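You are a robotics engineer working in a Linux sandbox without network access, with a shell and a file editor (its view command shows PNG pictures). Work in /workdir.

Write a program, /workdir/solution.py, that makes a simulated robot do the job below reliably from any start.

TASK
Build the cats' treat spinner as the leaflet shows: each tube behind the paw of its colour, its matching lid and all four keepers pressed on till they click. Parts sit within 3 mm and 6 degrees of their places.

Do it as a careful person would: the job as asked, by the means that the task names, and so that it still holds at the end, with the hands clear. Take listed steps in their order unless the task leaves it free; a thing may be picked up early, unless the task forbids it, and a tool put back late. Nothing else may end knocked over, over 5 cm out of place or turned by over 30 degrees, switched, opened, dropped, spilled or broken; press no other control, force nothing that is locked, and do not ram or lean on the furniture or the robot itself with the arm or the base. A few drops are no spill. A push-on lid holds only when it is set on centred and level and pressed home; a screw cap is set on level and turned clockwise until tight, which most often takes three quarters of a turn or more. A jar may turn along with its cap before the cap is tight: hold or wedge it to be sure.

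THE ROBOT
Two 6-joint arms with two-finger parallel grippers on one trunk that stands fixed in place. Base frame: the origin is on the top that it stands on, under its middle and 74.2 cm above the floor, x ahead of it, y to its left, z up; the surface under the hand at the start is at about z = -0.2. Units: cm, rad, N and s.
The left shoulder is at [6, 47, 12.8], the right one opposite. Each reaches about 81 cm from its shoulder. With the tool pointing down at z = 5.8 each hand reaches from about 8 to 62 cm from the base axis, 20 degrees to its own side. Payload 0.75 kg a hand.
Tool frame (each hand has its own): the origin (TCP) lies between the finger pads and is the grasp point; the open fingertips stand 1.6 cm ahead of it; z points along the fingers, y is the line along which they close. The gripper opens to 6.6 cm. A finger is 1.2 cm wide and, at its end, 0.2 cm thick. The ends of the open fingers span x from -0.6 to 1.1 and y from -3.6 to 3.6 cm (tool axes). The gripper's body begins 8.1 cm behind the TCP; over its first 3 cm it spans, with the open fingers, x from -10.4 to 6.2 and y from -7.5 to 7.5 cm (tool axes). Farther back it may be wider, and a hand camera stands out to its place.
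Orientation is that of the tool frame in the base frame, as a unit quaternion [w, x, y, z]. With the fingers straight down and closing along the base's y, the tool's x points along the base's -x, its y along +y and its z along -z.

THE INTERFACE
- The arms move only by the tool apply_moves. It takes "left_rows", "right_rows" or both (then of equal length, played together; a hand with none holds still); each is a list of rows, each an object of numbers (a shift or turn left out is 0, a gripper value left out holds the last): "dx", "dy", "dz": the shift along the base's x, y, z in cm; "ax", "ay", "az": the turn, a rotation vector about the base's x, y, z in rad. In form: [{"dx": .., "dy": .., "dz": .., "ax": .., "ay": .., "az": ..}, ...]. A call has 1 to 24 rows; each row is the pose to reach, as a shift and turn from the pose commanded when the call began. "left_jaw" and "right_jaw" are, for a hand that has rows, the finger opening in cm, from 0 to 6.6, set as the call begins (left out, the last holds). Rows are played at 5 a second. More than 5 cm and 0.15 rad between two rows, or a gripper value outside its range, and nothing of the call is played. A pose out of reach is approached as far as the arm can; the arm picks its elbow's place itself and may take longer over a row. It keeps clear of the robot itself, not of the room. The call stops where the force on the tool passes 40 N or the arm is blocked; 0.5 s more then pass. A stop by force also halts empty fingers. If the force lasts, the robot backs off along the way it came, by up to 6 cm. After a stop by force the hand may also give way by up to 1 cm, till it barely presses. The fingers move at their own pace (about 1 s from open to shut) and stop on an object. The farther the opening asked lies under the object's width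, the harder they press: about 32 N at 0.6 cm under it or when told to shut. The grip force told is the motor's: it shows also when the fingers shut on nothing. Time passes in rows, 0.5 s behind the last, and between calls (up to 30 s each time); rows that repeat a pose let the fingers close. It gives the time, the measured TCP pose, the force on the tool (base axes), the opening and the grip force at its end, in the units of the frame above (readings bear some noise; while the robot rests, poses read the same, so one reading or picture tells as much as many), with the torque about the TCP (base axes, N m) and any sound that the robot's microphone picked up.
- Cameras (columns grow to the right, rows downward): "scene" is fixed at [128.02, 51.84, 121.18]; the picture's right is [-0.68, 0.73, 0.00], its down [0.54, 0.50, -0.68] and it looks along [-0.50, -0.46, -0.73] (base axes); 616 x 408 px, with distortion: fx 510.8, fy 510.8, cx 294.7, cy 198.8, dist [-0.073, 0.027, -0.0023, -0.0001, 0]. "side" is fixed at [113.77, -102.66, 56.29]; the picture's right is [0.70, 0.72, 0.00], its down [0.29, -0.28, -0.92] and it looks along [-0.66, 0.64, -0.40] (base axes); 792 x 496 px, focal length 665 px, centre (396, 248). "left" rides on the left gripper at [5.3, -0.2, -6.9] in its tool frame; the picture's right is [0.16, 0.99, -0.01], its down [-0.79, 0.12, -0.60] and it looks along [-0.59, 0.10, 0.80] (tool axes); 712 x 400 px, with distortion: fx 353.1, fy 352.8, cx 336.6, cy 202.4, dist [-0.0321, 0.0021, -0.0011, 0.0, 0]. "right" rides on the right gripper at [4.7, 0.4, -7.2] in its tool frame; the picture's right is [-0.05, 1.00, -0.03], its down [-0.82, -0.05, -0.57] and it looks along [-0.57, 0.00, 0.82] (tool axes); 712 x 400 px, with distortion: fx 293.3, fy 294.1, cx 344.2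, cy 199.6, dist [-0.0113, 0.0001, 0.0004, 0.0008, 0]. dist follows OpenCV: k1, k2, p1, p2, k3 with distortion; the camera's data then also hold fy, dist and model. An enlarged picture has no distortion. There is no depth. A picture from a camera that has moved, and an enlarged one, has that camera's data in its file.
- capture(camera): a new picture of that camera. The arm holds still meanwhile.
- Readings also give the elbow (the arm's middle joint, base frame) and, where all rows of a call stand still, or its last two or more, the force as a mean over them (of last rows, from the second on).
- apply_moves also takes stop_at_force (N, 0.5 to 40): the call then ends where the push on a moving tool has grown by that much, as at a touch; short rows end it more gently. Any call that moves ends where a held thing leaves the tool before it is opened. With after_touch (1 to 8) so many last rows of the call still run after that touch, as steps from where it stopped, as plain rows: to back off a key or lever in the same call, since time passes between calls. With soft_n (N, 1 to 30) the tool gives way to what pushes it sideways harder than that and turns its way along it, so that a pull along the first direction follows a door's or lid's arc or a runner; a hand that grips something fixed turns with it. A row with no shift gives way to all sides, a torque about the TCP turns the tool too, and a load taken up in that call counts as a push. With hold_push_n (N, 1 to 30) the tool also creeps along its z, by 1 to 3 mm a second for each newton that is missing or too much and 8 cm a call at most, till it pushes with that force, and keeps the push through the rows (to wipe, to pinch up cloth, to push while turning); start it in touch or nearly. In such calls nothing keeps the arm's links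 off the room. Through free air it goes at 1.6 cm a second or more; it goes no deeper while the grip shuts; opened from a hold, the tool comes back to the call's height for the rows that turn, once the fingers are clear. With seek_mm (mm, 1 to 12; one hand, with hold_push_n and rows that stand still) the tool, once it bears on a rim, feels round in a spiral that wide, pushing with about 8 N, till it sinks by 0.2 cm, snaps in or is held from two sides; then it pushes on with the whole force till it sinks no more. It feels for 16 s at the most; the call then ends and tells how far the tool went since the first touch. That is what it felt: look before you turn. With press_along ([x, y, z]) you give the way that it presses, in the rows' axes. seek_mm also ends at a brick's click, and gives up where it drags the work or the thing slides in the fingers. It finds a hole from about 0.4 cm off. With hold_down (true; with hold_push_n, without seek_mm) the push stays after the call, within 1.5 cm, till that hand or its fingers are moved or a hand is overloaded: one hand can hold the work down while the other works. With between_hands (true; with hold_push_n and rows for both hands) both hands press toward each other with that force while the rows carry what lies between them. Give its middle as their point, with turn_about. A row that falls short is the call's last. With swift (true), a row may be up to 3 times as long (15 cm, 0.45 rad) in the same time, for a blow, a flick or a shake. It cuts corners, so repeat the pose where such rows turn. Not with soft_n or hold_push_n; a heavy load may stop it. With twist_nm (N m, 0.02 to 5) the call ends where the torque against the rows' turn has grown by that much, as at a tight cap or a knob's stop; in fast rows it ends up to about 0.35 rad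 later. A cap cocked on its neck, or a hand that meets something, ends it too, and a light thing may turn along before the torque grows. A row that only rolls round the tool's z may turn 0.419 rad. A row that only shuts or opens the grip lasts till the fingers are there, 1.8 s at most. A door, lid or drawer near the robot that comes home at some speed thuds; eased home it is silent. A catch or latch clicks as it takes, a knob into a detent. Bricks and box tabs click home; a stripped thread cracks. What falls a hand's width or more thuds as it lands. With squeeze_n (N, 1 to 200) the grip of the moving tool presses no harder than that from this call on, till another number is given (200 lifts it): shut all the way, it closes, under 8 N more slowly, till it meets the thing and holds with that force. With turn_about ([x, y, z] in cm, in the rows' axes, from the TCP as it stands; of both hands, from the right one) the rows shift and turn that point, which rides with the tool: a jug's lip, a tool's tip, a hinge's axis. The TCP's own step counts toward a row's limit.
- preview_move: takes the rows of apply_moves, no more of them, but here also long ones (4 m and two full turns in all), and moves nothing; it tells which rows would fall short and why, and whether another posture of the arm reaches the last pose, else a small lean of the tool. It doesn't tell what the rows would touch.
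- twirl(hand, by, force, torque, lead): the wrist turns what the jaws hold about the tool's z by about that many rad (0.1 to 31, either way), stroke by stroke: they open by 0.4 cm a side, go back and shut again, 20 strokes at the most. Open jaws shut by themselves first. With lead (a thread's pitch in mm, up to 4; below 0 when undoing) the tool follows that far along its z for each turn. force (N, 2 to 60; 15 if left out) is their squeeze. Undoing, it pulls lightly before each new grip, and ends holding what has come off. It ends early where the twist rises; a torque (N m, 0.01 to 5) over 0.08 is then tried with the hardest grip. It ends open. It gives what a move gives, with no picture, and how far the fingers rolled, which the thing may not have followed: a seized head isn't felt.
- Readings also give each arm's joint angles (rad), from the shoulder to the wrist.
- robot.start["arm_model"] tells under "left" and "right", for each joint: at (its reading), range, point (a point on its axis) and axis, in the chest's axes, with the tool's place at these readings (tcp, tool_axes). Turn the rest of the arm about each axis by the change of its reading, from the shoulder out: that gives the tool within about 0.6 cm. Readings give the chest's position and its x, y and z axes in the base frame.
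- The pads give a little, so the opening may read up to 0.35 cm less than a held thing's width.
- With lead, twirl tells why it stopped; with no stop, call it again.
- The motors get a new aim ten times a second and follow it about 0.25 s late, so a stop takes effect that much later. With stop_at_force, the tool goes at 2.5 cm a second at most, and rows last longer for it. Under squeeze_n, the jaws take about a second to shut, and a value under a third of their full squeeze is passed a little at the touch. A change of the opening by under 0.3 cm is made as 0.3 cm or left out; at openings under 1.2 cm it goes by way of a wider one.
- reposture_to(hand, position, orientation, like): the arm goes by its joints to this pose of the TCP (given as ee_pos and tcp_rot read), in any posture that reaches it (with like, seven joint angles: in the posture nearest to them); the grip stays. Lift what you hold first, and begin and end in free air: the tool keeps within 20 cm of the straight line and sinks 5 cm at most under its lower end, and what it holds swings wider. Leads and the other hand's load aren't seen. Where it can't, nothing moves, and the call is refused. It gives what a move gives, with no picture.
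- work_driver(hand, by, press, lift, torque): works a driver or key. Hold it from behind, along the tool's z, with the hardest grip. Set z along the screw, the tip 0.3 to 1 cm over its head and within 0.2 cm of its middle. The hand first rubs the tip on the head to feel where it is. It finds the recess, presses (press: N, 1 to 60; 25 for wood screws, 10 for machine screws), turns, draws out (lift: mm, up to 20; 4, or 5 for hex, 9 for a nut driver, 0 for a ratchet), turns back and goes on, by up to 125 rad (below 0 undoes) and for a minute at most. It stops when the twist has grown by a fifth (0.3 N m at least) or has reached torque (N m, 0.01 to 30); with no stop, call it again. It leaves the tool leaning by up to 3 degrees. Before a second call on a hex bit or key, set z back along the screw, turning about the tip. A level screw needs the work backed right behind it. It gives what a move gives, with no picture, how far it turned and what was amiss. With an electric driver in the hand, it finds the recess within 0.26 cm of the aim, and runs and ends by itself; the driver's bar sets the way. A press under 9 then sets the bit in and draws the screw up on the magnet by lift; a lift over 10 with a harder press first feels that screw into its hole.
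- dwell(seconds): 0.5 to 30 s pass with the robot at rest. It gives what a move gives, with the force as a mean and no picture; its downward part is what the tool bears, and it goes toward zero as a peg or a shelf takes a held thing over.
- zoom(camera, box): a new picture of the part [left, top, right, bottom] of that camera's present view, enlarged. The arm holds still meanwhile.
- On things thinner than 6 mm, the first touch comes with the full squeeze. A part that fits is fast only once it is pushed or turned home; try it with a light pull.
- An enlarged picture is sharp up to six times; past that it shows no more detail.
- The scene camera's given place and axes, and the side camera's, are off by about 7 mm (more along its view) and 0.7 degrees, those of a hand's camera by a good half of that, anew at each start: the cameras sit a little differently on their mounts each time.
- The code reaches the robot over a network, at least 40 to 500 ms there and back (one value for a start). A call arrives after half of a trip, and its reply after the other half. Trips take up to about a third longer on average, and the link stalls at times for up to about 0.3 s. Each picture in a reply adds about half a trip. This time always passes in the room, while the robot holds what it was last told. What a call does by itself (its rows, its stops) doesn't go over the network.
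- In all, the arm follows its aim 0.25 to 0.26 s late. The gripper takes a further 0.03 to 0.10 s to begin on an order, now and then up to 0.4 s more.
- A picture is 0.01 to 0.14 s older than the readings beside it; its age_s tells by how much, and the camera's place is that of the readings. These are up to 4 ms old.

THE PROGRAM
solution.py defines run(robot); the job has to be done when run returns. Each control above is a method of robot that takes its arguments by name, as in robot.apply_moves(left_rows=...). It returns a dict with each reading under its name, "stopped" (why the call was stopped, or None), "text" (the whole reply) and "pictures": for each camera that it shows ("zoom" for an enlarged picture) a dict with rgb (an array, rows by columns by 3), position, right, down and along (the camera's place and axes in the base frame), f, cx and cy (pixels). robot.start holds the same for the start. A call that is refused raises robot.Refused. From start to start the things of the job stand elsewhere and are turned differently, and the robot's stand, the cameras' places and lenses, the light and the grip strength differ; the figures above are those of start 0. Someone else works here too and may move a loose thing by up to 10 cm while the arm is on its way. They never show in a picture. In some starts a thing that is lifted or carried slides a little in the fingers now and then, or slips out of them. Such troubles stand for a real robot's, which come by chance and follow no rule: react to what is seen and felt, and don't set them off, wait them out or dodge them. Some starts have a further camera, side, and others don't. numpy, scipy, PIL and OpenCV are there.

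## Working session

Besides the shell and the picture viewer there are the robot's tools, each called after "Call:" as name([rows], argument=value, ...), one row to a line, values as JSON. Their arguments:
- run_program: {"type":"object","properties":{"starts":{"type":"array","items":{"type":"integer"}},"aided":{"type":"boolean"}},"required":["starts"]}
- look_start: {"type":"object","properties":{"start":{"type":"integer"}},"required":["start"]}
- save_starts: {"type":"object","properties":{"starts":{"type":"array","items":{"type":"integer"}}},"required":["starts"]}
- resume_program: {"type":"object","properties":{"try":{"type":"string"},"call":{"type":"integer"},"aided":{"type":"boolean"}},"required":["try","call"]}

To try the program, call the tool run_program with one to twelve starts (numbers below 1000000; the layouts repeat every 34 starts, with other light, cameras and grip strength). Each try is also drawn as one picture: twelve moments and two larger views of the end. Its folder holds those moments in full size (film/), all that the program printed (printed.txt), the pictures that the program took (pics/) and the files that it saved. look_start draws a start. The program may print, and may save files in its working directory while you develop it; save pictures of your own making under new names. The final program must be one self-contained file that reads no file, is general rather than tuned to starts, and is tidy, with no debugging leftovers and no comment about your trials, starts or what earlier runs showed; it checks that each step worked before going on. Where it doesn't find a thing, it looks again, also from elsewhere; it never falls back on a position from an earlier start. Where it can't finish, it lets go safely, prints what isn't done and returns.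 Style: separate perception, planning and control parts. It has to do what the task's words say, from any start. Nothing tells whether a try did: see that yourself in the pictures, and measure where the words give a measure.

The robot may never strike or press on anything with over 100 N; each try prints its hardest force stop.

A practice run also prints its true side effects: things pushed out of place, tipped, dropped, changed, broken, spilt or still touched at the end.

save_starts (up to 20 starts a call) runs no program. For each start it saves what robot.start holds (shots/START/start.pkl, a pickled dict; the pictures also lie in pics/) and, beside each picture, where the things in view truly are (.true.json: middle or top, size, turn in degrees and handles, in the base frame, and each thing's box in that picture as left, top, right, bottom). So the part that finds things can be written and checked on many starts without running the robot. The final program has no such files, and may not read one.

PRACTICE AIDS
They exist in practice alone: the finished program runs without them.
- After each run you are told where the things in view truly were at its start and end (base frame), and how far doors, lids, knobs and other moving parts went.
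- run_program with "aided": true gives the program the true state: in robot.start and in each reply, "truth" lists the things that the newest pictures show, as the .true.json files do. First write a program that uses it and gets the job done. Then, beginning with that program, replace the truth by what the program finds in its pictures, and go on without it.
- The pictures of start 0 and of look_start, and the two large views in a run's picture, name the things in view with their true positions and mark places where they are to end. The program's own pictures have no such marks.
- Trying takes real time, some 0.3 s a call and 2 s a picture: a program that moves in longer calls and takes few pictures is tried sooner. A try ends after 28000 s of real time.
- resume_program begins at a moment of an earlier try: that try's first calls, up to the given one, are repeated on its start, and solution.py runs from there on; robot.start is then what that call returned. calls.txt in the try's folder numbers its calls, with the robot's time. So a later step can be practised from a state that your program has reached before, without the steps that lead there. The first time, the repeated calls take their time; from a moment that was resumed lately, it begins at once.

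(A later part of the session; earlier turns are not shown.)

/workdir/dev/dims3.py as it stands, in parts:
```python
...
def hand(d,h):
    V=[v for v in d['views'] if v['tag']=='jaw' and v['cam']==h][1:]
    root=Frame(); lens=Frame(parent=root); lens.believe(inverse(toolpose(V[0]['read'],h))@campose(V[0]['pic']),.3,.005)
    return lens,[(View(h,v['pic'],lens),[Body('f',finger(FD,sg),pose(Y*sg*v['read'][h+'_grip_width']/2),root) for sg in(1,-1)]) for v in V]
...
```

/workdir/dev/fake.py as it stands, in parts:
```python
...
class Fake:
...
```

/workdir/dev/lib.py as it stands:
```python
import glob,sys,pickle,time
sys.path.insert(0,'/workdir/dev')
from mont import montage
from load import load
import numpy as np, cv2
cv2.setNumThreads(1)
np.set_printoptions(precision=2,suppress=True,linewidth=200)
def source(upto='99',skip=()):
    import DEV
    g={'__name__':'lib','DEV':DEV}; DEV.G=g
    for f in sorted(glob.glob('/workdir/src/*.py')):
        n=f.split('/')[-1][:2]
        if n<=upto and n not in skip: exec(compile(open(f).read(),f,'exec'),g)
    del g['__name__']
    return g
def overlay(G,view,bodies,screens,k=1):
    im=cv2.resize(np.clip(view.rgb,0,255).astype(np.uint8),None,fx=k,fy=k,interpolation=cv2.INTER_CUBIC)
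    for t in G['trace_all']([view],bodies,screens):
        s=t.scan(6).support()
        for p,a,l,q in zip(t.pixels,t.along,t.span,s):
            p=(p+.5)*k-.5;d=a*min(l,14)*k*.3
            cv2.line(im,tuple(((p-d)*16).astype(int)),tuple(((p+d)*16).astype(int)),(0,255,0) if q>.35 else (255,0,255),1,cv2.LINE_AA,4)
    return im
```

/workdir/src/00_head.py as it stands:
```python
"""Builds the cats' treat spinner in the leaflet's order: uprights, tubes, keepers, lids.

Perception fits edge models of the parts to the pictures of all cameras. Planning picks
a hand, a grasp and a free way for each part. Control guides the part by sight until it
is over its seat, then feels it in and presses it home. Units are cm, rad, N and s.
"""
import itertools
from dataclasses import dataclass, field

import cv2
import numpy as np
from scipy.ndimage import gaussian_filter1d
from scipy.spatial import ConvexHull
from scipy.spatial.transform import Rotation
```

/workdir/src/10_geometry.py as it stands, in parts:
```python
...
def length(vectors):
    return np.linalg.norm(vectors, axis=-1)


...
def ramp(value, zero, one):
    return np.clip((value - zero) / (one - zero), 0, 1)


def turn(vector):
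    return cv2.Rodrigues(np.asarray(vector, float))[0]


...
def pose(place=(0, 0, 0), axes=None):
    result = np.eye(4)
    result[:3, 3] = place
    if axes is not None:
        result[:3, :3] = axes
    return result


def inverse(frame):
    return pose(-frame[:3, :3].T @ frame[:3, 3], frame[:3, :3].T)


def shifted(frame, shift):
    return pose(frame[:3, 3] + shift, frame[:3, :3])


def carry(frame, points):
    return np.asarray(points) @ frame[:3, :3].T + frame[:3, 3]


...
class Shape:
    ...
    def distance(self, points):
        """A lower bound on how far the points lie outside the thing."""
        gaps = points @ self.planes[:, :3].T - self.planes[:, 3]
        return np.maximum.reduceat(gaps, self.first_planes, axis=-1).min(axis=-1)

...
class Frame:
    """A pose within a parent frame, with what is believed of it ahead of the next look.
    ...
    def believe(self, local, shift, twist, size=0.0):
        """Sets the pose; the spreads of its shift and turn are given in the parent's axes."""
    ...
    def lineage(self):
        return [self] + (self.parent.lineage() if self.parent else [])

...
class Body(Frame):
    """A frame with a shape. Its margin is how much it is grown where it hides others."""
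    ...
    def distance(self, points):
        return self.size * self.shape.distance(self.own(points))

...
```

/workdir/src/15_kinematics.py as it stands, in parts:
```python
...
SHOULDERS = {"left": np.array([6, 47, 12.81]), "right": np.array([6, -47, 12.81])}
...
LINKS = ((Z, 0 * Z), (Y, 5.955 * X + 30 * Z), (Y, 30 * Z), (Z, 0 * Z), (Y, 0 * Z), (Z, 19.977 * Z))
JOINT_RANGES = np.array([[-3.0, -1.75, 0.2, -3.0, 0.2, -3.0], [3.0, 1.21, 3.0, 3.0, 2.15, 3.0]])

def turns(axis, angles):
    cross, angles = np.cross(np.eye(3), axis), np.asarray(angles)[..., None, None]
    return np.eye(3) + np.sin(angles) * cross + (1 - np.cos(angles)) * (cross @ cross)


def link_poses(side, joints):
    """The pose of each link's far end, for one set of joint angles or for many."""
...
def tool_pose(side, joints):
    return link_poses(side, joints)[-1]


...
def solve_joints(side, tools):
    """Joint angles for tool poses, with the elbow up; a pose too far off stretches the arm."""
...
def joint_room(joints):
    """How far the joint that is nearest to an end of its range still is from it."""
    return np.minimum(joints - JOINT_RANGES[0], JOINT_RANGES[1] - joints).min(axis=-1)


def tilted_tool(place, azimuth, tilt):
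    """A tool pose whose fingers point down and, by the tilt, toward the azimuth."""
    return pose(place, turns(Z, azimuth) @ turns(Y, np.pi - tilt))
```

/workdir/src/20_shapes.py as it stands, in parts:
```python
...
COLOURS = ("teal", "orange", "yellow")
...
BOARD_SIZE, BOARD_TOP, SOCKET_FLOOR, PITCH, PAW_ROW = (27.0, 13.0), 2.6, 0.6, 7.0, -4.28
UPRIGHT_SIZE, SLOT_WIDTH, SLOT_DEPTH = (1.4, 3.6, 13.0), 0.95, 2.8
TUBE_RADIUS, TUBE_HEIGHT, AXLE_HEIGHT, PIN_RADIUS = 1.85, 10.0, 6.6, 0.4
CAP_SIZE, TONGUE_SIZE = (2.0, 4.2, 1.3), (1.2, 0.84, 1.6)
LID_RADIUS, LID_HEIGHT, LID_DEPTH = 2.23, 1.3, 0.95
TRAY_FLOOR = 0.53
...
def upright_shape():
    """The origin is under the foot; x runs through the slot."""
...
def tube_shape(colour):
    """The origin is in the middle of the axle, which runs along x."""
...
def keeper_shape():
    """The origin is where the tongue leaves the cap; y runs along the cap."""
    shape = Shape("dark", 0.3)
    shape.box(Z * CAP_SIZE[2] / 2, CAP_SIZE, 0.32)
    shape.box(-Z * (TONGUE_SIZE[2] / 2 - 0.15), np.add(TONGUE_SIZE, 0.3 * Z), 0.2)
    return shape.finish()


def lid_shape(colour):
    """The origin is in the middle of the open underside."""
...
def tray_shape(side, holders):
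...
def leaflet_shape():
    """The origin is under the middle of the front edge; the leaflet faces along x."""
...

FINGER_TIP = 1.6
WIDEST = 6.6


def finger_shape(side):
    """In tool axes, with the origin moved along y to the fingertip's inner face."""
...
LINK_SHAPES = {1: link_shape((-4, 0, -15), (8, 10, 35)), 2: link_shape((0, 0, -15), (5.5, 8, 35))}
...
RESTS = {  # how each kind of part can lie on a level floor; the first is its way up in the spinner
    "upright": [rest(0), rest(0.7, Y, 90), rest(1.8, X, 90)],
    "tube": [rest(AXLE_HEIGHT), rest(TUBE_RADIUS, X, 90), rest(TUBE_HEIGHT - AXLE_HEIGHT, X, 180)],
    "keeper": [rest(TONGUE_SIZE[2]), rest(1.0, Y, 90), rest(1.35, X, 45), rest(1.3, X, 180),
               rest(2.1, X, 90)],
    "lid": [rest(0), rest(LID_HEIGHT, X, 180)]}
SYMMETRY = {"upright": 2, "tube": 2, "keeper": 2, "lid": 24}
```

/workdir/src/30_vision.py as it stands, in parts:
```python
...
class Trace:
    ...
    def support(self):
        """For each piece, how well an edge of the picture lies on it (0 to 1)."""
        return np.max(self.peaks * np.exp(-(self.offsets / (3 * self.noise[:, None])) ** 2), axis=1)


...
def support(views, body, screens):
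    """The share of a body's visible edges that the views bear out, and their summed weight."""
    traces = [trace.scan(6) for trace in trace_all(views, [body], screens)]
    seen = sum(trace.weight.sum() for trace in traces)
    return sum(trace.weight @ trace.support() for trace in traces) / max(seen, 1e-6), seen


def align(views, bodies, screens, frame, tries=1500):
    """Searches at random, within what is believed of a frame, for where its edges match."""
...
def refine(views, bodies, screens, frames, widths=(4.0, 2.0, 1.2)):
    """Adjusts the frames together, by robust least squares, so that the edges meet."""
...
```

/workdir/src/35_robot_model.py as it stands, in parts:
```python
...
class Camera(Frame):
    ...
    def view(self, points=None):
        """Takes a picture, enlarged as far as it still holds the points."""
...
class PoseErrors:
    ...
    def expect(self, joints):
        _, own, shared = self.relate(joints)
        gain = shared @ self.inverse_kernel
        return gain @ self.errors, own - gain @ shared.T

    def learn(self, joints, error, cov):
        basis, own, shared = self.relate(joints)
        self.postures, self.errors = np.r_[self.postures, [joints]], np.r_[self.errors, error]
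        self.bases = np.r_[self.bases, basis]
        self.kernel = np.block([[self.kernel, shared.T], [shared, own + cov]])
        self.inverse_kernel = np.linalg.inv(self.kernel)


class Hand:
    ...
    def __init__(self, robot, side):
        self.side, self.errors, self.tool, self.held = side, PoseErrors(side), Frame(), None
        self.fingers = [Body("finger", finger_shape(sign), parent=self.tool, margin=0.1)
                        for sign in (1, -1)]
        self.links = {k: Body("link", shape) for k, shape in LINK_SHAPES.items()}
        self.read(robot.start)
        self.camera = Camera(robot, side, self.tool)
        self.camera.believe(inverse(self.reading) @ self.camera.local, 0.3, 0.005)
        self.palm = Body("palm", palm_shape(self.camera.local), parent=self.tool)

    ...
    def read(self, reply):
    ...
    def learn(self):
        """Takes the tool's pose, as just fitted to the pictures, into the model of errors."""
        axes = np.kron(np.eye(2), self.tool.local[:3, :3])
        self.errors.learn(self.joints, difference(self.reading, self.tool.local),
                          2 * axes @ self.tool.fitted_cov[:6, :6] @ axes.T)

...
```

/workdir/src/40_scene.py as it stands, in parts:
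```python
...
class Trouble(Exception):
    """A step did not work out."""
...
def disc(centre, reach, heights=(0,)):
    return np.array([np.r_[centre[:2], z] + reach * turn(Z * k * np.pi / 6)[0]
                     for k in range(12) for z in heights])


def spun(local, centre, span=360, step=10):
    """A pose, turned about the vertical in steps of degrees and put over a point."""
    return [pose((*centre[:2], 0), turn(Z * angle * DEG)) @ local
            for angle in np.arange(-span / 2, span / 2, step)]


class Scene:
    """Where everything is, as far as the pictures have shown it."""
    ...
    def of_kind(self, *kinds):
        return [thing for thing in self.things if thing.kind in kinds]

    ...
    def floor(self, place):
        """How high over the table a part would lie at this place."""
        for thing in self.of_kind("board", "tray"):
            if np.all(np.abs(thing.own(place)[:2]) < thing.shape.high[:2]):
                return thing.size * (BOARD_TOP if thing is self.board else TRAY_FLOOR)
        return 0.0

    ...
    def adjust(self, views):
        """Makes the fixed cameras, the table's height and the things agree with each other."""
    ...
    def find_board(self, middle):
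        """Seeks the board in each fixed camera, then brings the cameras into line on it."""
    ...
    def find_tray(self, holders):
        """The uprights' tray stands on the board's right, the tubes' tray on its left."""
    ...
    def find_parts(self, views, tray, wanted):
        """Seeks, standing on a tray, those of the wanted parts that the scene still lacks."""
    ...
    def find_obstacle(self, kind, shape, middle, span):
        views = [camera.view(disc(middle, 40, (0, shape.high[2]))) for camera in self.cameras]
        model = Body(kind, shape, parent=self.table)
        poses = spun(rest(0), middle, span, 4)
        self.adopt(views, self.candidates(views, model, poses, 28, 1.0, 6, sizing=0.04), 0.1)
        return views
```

View /workdir/view/m1.png

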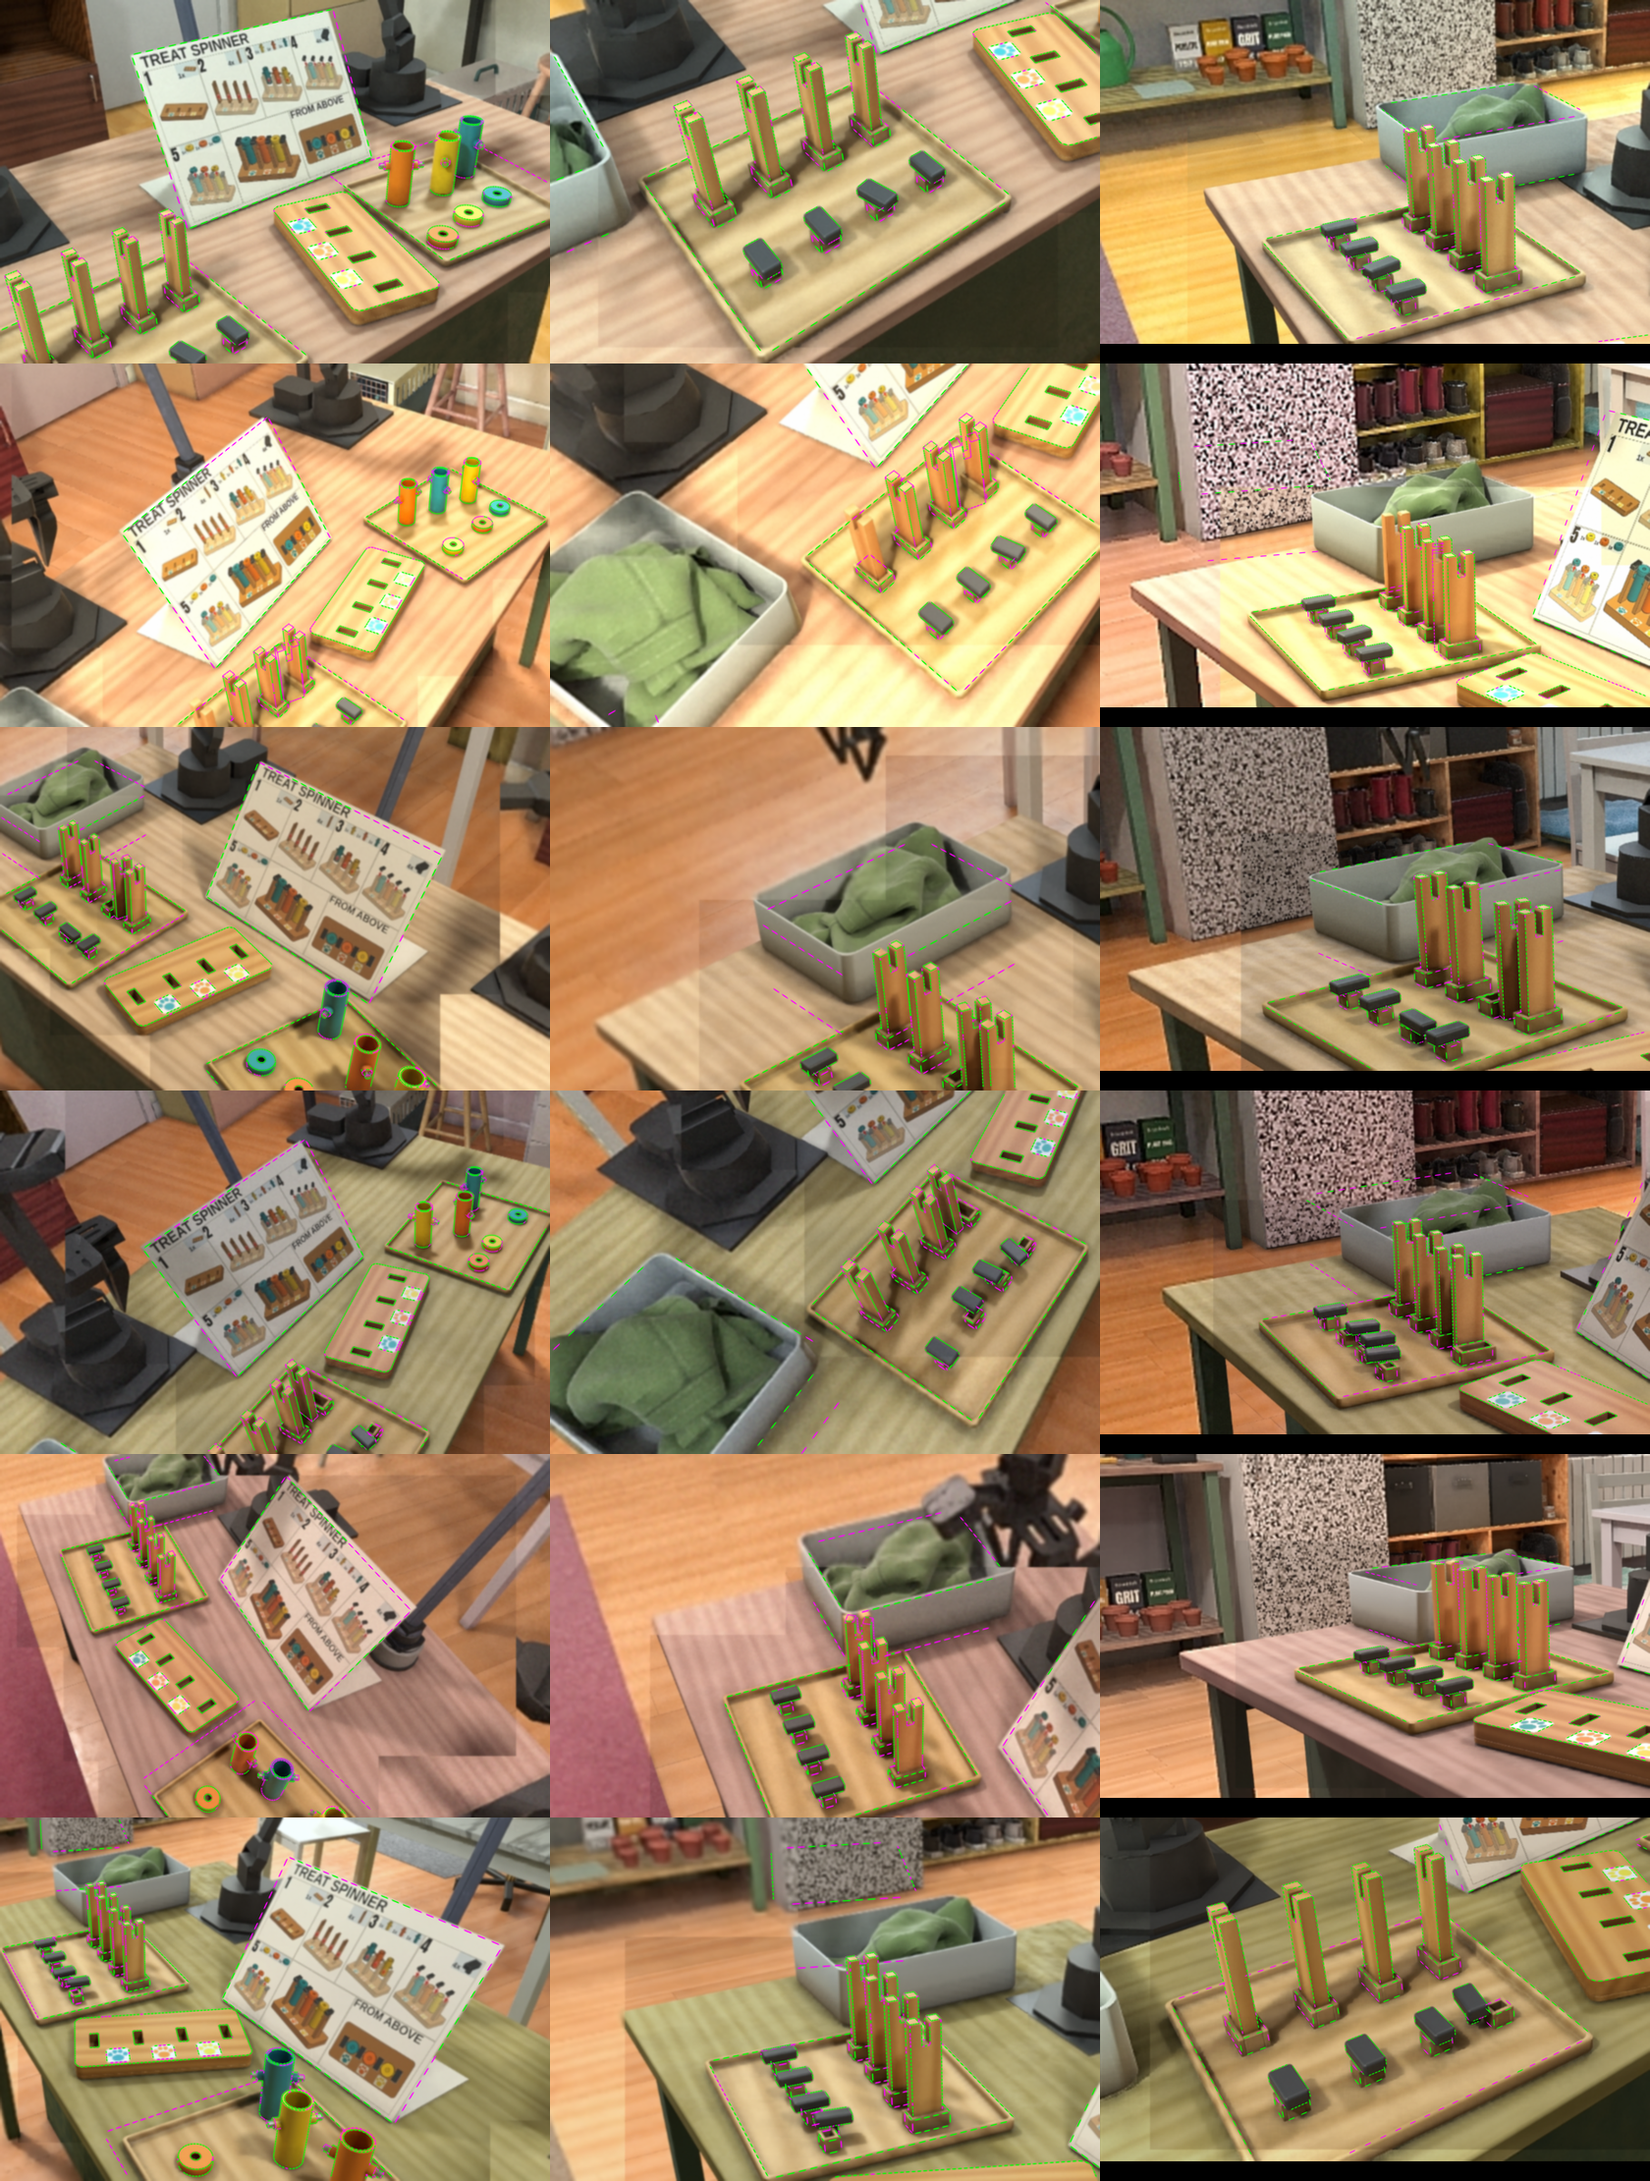

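```bash
cd /workdir && cat >> src/40_scene.py <<'EOF'

    def survey(self):
        views = self.find_board(50 * X)
        for holders, wanted in ((True, [("upright", upright_shape(), 4), ("keeper", keeper_shape(), 4)]),
                                (False, [("tube", tube_shape(c), 1) for c in COLOURS] + [("lid", lid_shape(c), 1) for c in COLOURS])):
            tray = self.find_tray(holders)
            near = [camera.view(np.r_[disc(tray.place, 17), disc(tray.place, 10, (14,))]) for camera in self.cameras]
            views += near
            self.adjust(views)
            self.find_parts(near, tray, wanted)
            self.adjust(views)
        for camera in self.cameras:
            camera.believe(camera.local, 0.05, 0.0004)
        self.find_obstacle("leaflet", leaflet_shape(), self.board.place - 20 * X, 90)

    def look(self, hand, points, loose):
        """Fits the loose frames, the hand and what it holds to new pictures of a place."""
        far, close = [camera.view(points) for camera in self.cameras], [hand.camera.view()]
        marks, screens, held = self.landmarks, self.screens, [hand.held] if hand.held else []
        for frame in loose:
            align(far, [body for body in marks if frame in body.lineage()], screens, frame, 600)
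        align(close, marks, screens, hand.tool)
        align(far + close, held, screens, hand.grip, 800)
        refine(far + close, marks + held, screens, [*loose, hand.tool, hand.grip, *self.cameras],
               (5.0, 2.5, 1.2))
        shares, weights = np.transpose([support(close, body, screens) for body in marks])
        if shares @ weights > 0.4 * weights.sum() + 5:
            hand.learn()
        DEV.looked(self, hand, far + close, loose, shares, weights)
        return far + close
EOF
python3 - <<'EOF'
p='/workdir/src/35_robot_model.py'; s=open(p).read()
s=s.replace('''        self.fingers = [Body(''','''        self.grip = Frame(pose(PAD), self.tool)
        self.fingers = [Body(''')
open(p,'w').write(s)
p='/workdir/src/20_shapes.py'; s=open(p).read()
s=s.replace('''FINGER_TIP = 1.6
WIDEST = 6.6
''','''FINGER_TIP, WIDEST = 1.6, 6.6
PAD = 1.0 * Z
''')
open(p,'w').write(s)
p='/workdir/src/00_head.py'; s=open(p).read()
s=s.replace('from scipy.spatial import ConvexHull','from scipy.sparse.csgraph import dijkstra\nfrom scipy.spatial import ConvexHull')
open(p,'w').write(s)
EOF
cat > src/50_planning.py <<'EOF'
# ======================================================================================
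# Planning
# ======================================================================================

STAND_OFF = 5.0
LIFTS = {"upright": 2.8, "tube": 3.4, "keeper": 2.4, "lid": 1.8}


@dataclass
class Grasps:
    """Tool poses in a part's axes, ordered by azimuth, with the widths between the pads."""
    tools: np.ndarray
    widths: np.ndarray
    costs: np.ndarray


@dataclass
class Transfer:
    """One hand takes a part by a grasp and puts it at a goal."""
    side: str
    grasp: np.ndarray
    width: float
    goal: np.ndarray
    final: bool
    cost: float


def pinches(kind, across):
    """Where fingertips can take a part: width, lowest height, lead past its axis, and cost."""
    if kind == "upright":
        width, lead = (UPRIGHT_SIZE[0], 1.2) if across else (UPRIGHT_SIZE[1], 0.45)
        return [(width, low, lead, 0.1 * low) for low in (3.4, 5, 7, 9, 11)]
    if kind == "tube":
        return [(2 * TUBE_RADIUS, low, 0.8, cost) for low, cost in ((2.1, 0.3), (1.3, 0), (-1, 0.3))]
    if kind == "keeper":
        return [(CAP_SIZE[0 if across else 1], 0.15, 0.35, 0)]
    return [(2 * LID_RADIUS, 0.3, 0.65, 0)]


def grasps_on(part, palm):
    count, found = 24 if part.kind in ("tube", "lid") else 4, []
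    for k, tilt in itertools.product(range(count), np.array([0, 12, 24, 33, 42, 50, 60, 75, 90]) * DEG):
        azimuth, sine = 2 * np.pi * k / count, np.sin(tilt)
        for width, low, lead, cost in pinches(part.kind, across=k % 2):
            tip = turns(Z, azimuth) @ (lead * sine, 0, part.size * low + 0.5 * sine)
            tool = tilted_tool(tip, azimuth, tilt) @ pose(-FINGER_TIP * Z)
            fingers = carry(tool, finger_skin(part.size * width + 0.5)) / part.size
            skin = carry(inverse(tool), part.size * part.shape.skin)
            if palm.distance(skin).min() < 0.8 or part.shape.distance(fingers).min() < 0.15:
                cost = np.inf
            found.append((tool, part.size * width, cost + 0.8 * tilt ** 2))
    return Grasps(*map(np.array, zip(*found)))


FINGER_SKIN = np.unique(finger_shape(1).skin, axis=0)


def finger_skin(opening):
    one = FINGER_SKIN + np.multiply.outer(opening / 2, Y)[..., None, :]
    return np.concatenate([one, one * (1, -1, 1)], axis=-2)


def spread(frames, points):
    """Points, carried by each of many frames."""
    return points @ np.swapaxes(frames[:, :3, :3], 1, 2) + frames[:, None, :3, 3]


def crowding(room, least, ample):
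    return np.where(room < least, np.inf, 2 * ramp(room, ample, least) ** 2)


class Planner:
    """Chooses grasps, stopovers and routes; it moves nothing."""

    def __init__(self, scene):
        self.scene, self.known_grasps = scene, {}
        self.random = np.random.default_rng(0)

    def grasps(self, part):
        if part.kind not in self.known_grasps:
            self.known_grasps[part.kind] = grasps_on(part, self.scene.hands["right"].palm.shape)
        return self.known_grasps[part.kind]

    def obstacles(self, but=None):
        return [thing for thing in self.scene.things
                if thing is not but and self.scene.table in thing.lineage()]

    def clearance(self, points, obstacles, enough=4.0):
        """For each set of points, how near it comes to the table or to an obstacle."""
        flat = points.reshape(-1, 3)
        gaps = np.minimum(flat[:, 2] - self.scene.table.place[2], enough)
        low, high = points.min(axis=1), points.max(axis=1)
        for thing in obstacles:
            skin = thing.skin()
            least, most = skin.min(axis=0) - enough, skin.max(axis=0) + enough
            sets = np.all((high > least) & (low < most), axis=1)
            near = np.flatnonzero(np.repeat(sets, points.shape[1]))
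            near = near[np.all((flat[near] > least) & (flat[near] < most), axis=1)]
            if len(near):
                gaps[near] = np.minimum(gaps[near], thing.distance(flat[near]))
        return gaps.reshape(points.shape[:2]).min(axis=1)

    def arm_clearance(self, side, joints, obstacles):
        """How near the palm and the links come to anything, in each posture."""
        frames = link_poses(side, joints)
        skins = [spread(frames[k], shape.skin) for k, shape in LINK_SHAPES.items()]
        skins.append(spread(frames[-1], self.scene.hands[side].palm.shape.skin))
        return self.clearance(np.concatenate(skins, axis=1), obstacles)

    def tool_costs(self, side, tools, openings, lift, obstacles):
        """How awkward it is to be at each pose, to come to it and to rise from it."""
        stations = [tools, pose(lift * Z) @ tools, tools @ pose(-STAND_OFF * Z), tools @ pose(-1.5 * Z)]
        joints = solve_joints(side, np.array(stations))
        costs = crowding(joint_room(joints).min(axis=0), 0.04, 0.35)
        for station, postures, share in zip(stations, joints, (1, 0.2, 0.2, 0.2)):
            live = np.isfinite(costs)
            if live.any():
                fingers = spread(station[live], finger_skin(openings[live]))
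                costs[live] += share * crowding(self.clearance(fingers, obstacles, 1), 0.02, 0.6)
            live = np.isfinite(costs)
            if live.any():
                room = self.arm_clearance(side, postures[live], obstacles)
                costs[live] += share * crowding(room, 0.4, 2.0)
        return costs

    def grasp_costs(self, part, place, obstacles):
        """For both hands and each grasp, how awkward it is with the part at this place."""
        grasps = self.grasps(part)
        costs = [self.tool_costs(side, place @ grasps.tools, grasps.widths + 0.7, LIFTS[part.kind],
                                 obstacles) + grasps.costs / 2 for side in SHOULDERS]
        return np.reshape(costs, (2, SYMMETRY[part.kind], -1))

    def transfer(self, part, taking, putting, goal, final):
        """The best transfer, given the grasps' costs at its two ends."""
        costs, grasps = taking.min(axis=1) + putting.min(axis=1), self.grasps(part)
        side, k = np.unravel_index(costs.argmin(), costs.shape)
        take, put = (ends[side, :, k].argmin() * costs.shape[1] + k for ends in (taking, putting))
        return Transfer(list(SHOULDERS)[side], grasps.tools[take], grasps.widths[take],
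                        goal @ grasps.tools[put] @ inverse(grasps.tools[take]), final, costs[side, k])

    def stopovers(self, part, count=6):
        """Free level spots among the things on the table, those nearest to both arms first."""
        scene, obstacles = self.scene, self.obstacles(part)
        hull = ConvexHull(np.vstack([thing.skin()[:, :2] for thing in obstacles])).equations
        spots = np.array(list(itertools.product(np.arange(20, 70, 1.5), np.arange(-40, 40, 1.5), [0])))
        spots = spots[np.all(spots[:, :2] @ hull[:, :2].T + hull[:, 2] < -3, axis=1)]
        spots[:, 2] = [scene.table.place[2] + scene.floor(spot) for spot in spots]
        room = np.r_[disc(Z, 1.2, (0.4,)), disc(Z, 3.2, (0.4, 4, 8)), disc(Z, 5.5, (3, 8, 12))]
        spots = spots[self.clearance(spots[:, None] + room, obstacles, 1) > 0.3]
        spots = spots[spots[:, 2] < scene.table.place[2] + 1]
        chosen = []
        for spot in sorted(spots, key=lambda spot: max(length(spot - s) for s in SHOULDERS.values())):
            if len(chosen) < count and all(length(spot - other) > 5 for other in chosen):
                chosen.append(spot)
        return chosen

    def next_transfer(self, part, seat):
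        """The first leg of the best way to bring a part to its seat, or None."""
        obstacles = self.obstacles(part)
        taking, putting = (self.grasp_costs(part, place, obstacles) for place in (part.world, seat))
        best = self.transfer(part, taking, putting, seat, True)
        if best.cost > taking.min() + putting.min() + 2:
            standing = pose(part.size * RESTS[part.kind][0][:3, 3])
            for spot in self.stopovers(part):
                for place in spun(shifted(standing, spot[2] * Z), spot, 360 / SYMMETRY[part.kind], 45):
                    there = self.grasp_costs(part, place, obstacles)
                    first = self.transfer(part, taking, there, place, False)
                    first.cost += self.transfer(part, there, putting, seat, True).cost + 1.5
                    best = min(best, first, key=lambda transfer: transfer.cost)
        return best if np.isfinite(best.cost) else None

    def opening(self, part, tool, width):
        """How far to open round a part: as much room inside the fingers as outside."""
        openings = np.minimum(width + np.arange(0.6, 2.3, 0.2), WIDEST)
        room = self.clearance(carry(tool, finger_skin(openings)), self.obstacles(part), 1)
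        return float(openings[np.minimum((openings - width) / 2, room + 2 * (room > room[0] - 0.01)).argmax()])

    def route(self, hand, end, opening):
        """Postures that lead a hand, with what it holds, to another posture through free air."""
        side, ends = hand.side, np.array([hand.joints, end])
        other = next(other for other in self.scene.hands.values() if other is not hand)
        obstacles = self.obstacles() + other.bodies
        load = finger_skin(opening)
        if hand.held:
            load = np.r_[load, carry(inverse(hand.tool.world), hand.held.skin())]
        error = pose(hand.errors.expect(end)[0][:3])

        def room(postures):
            return np.minimum(self.clearance(spread(tool_pose(side, postures), load), obstacles),
                              self.arm_clearance(side, postures, obstacles))

        def is_clear(first, second):
            postures = np.linspace(first, second, 3 + int(np.abs(first - second) @ LEVERS / 2))
            away = length(tool_pose(side, postures)[:, None, :3, 3] - tools[:, :3, 3])
            return np.all(room(postures) > np.minimum((slack + 0.2 * away).min(axis=1) - 0.25, 2.0))

        tools, slack = tool_pose(side, ends), room(ends)
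        shifts = self.random.uniform((-1, -1, 0), (1, 1, 1.5), (60, 3)) * np.linspace(2, 22, 60)[:, None]
        shifts = np.r_[shifts, np.outer((3, 6, 10, 15, 20), Z)]
        vias = solve_joints(side, np.array([shifted(tool, shift) for tool in tools for shift in shifts]))
        vias = vias[joint_room(vias) > 0.04]
        nodes = np.r_[ends, vias[room(vias) > np.minimum(slack.min(), 2)]]
        spans = length((nodes[:, None] - nodes) * LEVERS) + 3
        clear = set()
        for _ in range(400):
            before = dijkstra(spans, indices=1, return_predecessors=True)[1]
            if before[0] < 0:
                break
            way = [0]
            while way[-1] != 1:
                way.append(before[way[-1]])
            for leg in zip(way, way[1:]):
                if leg not in clear and not is_clear(*nodes[list(leg)]):
                    spans[leg] = spans[leg[::-1]] = np.inf
                    break
                clear.add(leg)
            else:
                return nodes[way[1:]]
        raise Trouble("there is no free way for the arm")
EOF
cat > dev/t_plan.py <<'EOF'
from lib import *; from fake import Fake
G=source('50'); globals().update(G)
N={'spinner board':'board','slotted upright':'upright','treat tube':'tube','black keeper':'keeper','tube lid':'lid'}
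def world(n):
    R=Fake(n,True); DEV.quiet=True; S=Scene(R); import os
    tb=[t for t in R.truth if t['name']=='spinner board'][0]; s=tb['size'][0]/27
    f=f'../data/w{n}.pkl'
    if not os.path.exists(f):
        views=S.find_board(50*X); a=S.find_tray(True); b=S.find_tray(False); S.find_obstacle("leaflet", leaflet_shape(), S.board.place - 20 * X, 90)
        off=(tb['centre']-S.board.centre)*(1,1,0)
        pickle.dump([(shifted(t.local,off),t.size) for t in S.things[1:]],open(f,'wb'))
    S.table.local=pose(tb['foot_top_z'][0]*Z)
    S.things=[Body(k,sh,l,S.table,z) for (k,sh),(l,z) in zip([('tray',tray_shape(29,True)),('tray',tray_shape(30,False)),('leaflet',leaflet_shape())],pickle.load(open(f,'rb')))]
    for t in R.truth:
        if t['name'] in N:
            k=N[t['name']]; sh=G[k+'_shape'](*([COLOURS[len(S.of_kind(k))%3]] if k in('tube','lid') else []))
            S.things.append(Body(k,sh,pose((*t['centre'][:2],0 if k=='board' else s*(TRAY_FLOOR+RESTS[k][0][2,3]+.15*(k=='keeper'))),turn(Z*t['yaw']*DEG)),S.table,s))
    S.board=S.of_kind('board')[0]
    return S
def seats(S):
    s=S.board.size; top=SOCKET_FLOOR+13
    for k,xs,z in(('upright',np.arange(4)-1.5,SOCKET_FLOOR),('tube',np.arange(3)-1,top-2.4),('keeper',np.arange(4)-1.5,top),('lid',np.arange(3)-1,top+.05)):
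        for p,x in zip(S.of_kind(k),sorted(xs,key=lambda x:-length(carry(S.board.world,x*X)-SHOULDERS['right']))): yield p,S.board.world@pose(s*np.array([x*7,0,z]))
if __name__=='__main__':
  for n in map(int,sys.argv[1:]):
    S=world(n); P=Planner(S); out=[]; t0=time.time()
    for p,seat in seats(S):
        txt=p.kind[0]
        for _ in range(3):
            T=P.next_transfer(p,seat)
            if T is None: txt+='!!'+('T' if np.isinf(P.grasp_costs(p,p.world,P.obstacles(p)).min()) else '')+('P' if np.isinf(P.grasp_costs(p,seat,P.obstacles(p)).min()) else ''); break
            txt+=f'{T.side[0].upper()}{np.arccos(-T.grasp[2,2])/DEG:.0f}'; p.local=inverse(S.table.local)@T.goal
            if T.final: txt+=f':{T.cost:.0f}'; break
        p.local=inverse(S.table.local)@seat; out.append(txt)
    print(n,' '.join(out),f'{time.time()-t0:.0f}s',flush=True)
EOF
cat >> src/15_kinematics.py <<'EOF'
EOF
sed -i 's/^JOINT_RANGES = /LEVERS = np.array([55, 55, 40, 20, 22, 12])\nJOINT_RANGES = /' src/15_kinematics.py
cd dev; export OMP_NUM_THREADS=1 OPENBLAS_NUM_THREADS=1; python3 t_plan.py $(seq 0 16) > /tmp/a.txt 2>&1 & python3 t_plan.py $(seq 17 33) > /tmp/b.txt 2>&1; wait; cat /tmp/a.txt /tmp/b.txt
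```

```text
0 uR24L24:1 uR33:3 uR33:2 uR33:1 tL33:0 tL50:1 tL12R33:0 kR42L50:1 kR24:4 kR33:1 kR12R24:1 lL42:1 lL42:3 lL42R42:1 16s
1 u!!P uR60:2 uR33:2 uR42:1 tL60:2 tL33:1 tL24:0 k!!P kR12R50:4 kR42:3 kR24:2 lL50:3 lL42:1 lL24:0 3s
2 uR42:1 uR33:1 uR0:1 uR0:0 tL0R33:0 tR33:0 tL42:1 kR42:0 kR24:0 kR12:0 kR0:0 lL0R33:1 lL33R24:0 lL42:1 13s
3 uR50:1 uR33:1 uR24:0 uR24:0 tL50:1 tL33:0 tL24:0 kR0R42:2 kR42:1 kR33:0 kR24:0 lL50:3 lL33:0 lL24:0 4s
4 uR50:1 uR24:0 uR24:0 uR24:0 tL0R42:0 tL0R24:0 tL50:1 kR50:3 kR33:1 kR12:0 kR0:1 lL0R42:2 lL12R24:1 lL12R12:1 22s
5 uR42:2 uR24:1 uR0:1 uR24:0 tL33:0 tL50:1 tL0R33:0 kR42:1 kR24:0 kR0:0 kR12:0 lL33:0 lL42:1 lL12R24:1 10s
6 uR60:2 uR33:1 uR33:1 uR0:0 tL33:1 tL33:0 tL24:0 k!!P kR42:0 kR24:0 kR12:0 lL42:1 lL24:1 lL24:1 2s
7 uR0L33:1 uR33:1 uR24:1 uR33:1 tL33:0 tL42:1 tL12R12:0 kR12L24:1 kR42:1 kR24:0 kR24:0 lL33:1 lL42:1 lL12R42:1 13s
8 uR50:1 uR24:1 uR24:0 uR24:0 tL33:1 tL50:2 tL12R12:0 kR24L42:1 kR33:0 kR24:0 kR12:0 lL42:1 lL50:3 lL12R24:1 9s
9 uR33:1 uR12:1 uR0:0 uR0:0 tL0R24:0 tL0R12:0 tR50:1 kR33:0 kR24:0 kR12:0 kR0:0 lL12R24:1 lL12R12:1 lL24R0:1 21s
10 uR24:0 uR24:0 uR24:0 uR24:0 tL0R12:0 tL50:1 tR50:1 kR12:0 kR0:0 kR0:0 kR0:0 lR42:3 lL0R12:1 lL50:2 15s
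11 uR12L60:3 uR60:2 uR33:1 uR24:0 tL50:1 tL42:1 tL33:1 k!!P kR42L42:4 kR42:2 kR33:3 lL24R42:4 lL42:3 lL42:1 6s
12 uR0L12:1 uR50:1 uR33:1 uR12:1 tL24:0 tL33:1 tL50:1 kR0L24:0 kR0L42:0 kR33:1 kR24:0 lL24:0 lL42:1 lL12R24:1 8s
13 uR24L42:1 uR42:5 uR50:3 uR42:1 tL42:1 tL50:1 tL12R33:1 kR50L42:0 kR33L60:2 kR50:5 k!!T lL42:1 lL50:3 lL33R42:1 13s
14 uR33:1 uR24:1 uR24:1 uR12:1 tL42:1 tL33:0 tL24:0 k!!P kR42:1 kR33:0 kR12:0 lL42:2 lL42:1 lL24:0 2s
15 uR60:3 uR42:1 uR24:0 uR12:1 tL12R33:1 tL12R24:0 tL42:1 kR24R50:3 kR33:0 kR12:0 kR0:0 lL12R42:1 lL24R24:1 lL50:3 15s
16 uR33:1 uR24:0 uR24:0 uR24:0 tR50:2 tL50:1 tL42:1 kR42:1 kR33:0 kR24:0 kR12:0 lL12R33:2 lL50:3 lL42:1 3s
17 uR12:1 uR0:0 uR0:0 uR0:0 tL0R12:0 tR42:1 tL42:1 kR24:0 kR12:0 kR0:0 kR0:0 lL12R33:1 lL0R33:1 lL50:3 12s
18 uR24R42:1 uR24:1 uR24:1 uR24:0 tL42:1 tL33:0 tL24:0 kR50:3 kR42:1 kR33:0 kR12:0 lL42:3 lL33:0 lL24:0 5s
19 uR24:1 uR24:0 uR0:1 uR0:0 tL0R24:0 tL50:1 tL33:0 kR42:1 kR42:1 kR24:2 kR24:2 l!! lL50:3 lL33:0 11s
20 u!!P uR50:1 uR24:0 uR24:0 tL50:2 tL33:1 tL33:0 k!!P kR42:1 kR24:0 kR12:0 lL0R33:2 lL42:1 lL33:0 3s
21 uR24:1 uR33:1 uR33:1 uR0:0 tL42:1 tL0R24:0 tL0R12:0 kR42:1 kR42:1 kR33:0 kR42:0 lL42:1 lL0R24:1 lL33R24:1 18s
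22 uR60:2 uR42:1 uR33:1 uR12:1 tL50:2 tL12R33:0 tL12R24:0 kR42:3 kR42:0 kR24:0 kR12:0 lL24R42:4 lL24R42:3 lL33R12:3 17s
23 uR42:1 uR24:0 uR24:0 uR24:0 tL24:0 tL33:0 tL50:1 kR42:1 kR33:1 kR12:0 kR12:0 lL24:0 lL42:1 lL50:4 2s
24 uR12:1 uR24:1 uR12:1 uR12:1 tL0R33:0 tL0R24:0 tL50:1 kR50:3 kR33:1 kR33:1 kR24:0 lL12R33:1 lL12R24:1 lL50:1 18s
25 uR42:1 uR33:1 uR0:0 uR0:0 tL0R33:0 tL0R12:0 tR50:2 kR42:1 kR24:0 kR12:0 kR12:0 lL12R33:1 lL12R24:1 lL24R0:1 17s
26 uR0L50:1 uR33:1 uR24:1 uR12:1 tL42:1 tL0R24:0 tL0R12:0 kR0L42:0 kR42:1 kR24:0 kR12:0 lL42:1 lL24R24:1 lL12R12:1 24s
27 u!!P uR60:3 uR33:1 uR12:1 tL60:2 tL42:1 tL33:0 k!!P k!!P kR33:0 kR24:0 l!! lL42:2 lL33:0 2s
28 uR33:1 uR24:0 uR24:0 uR24:0 tL33:0 tL50:1 tL0R0:0 kR42:1 kR24:0 kR12:0 kR0:0 lL33:0 lL42:3 lL12R12:1 13s
29 uR24L24:1 uR60:2 uR33:1 uR24:0 tL33:0 tL50:2 tL12R24:0 kR24L24:0 kR42:1 kR33:0 kR12:0 lL33:0 lL50:3 lL12R24:1 15s
30 uR42:2 uR42:1 uR24:0 uR24:0 tL33:0 tL42:1 tL0R0:0 kR42:1 kR33:0 kR12:0 kR0:0 lL24:0 lL42:1 lL12R12:1 12s
31 uR24:1 uR33:1 uR12:1 uR12:1 tL0R33:1 tL60:2 tL42:1 k!!P k!!P kR12L50:1 kR12L33:0 lL12R33:2 lL33R24:1 lL42:1 12s
32 uR24:1 uR33:1 uR12:1 uR12:1 tL12R33:0 tR42:1 tL50:1 kR33:3 kR42:0 kR24:0 kR0:0 lL12R42:2 lL12R42:2 lL42:1 10s
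33 uR24L50:1 uR50:2 uR42:1 uR12:1 tL33:0 tL24:0 tL12:0 k!! kR50:3 kR33:0 kR24:0 lL33:0 lL24:0 lL12:0 6s
```

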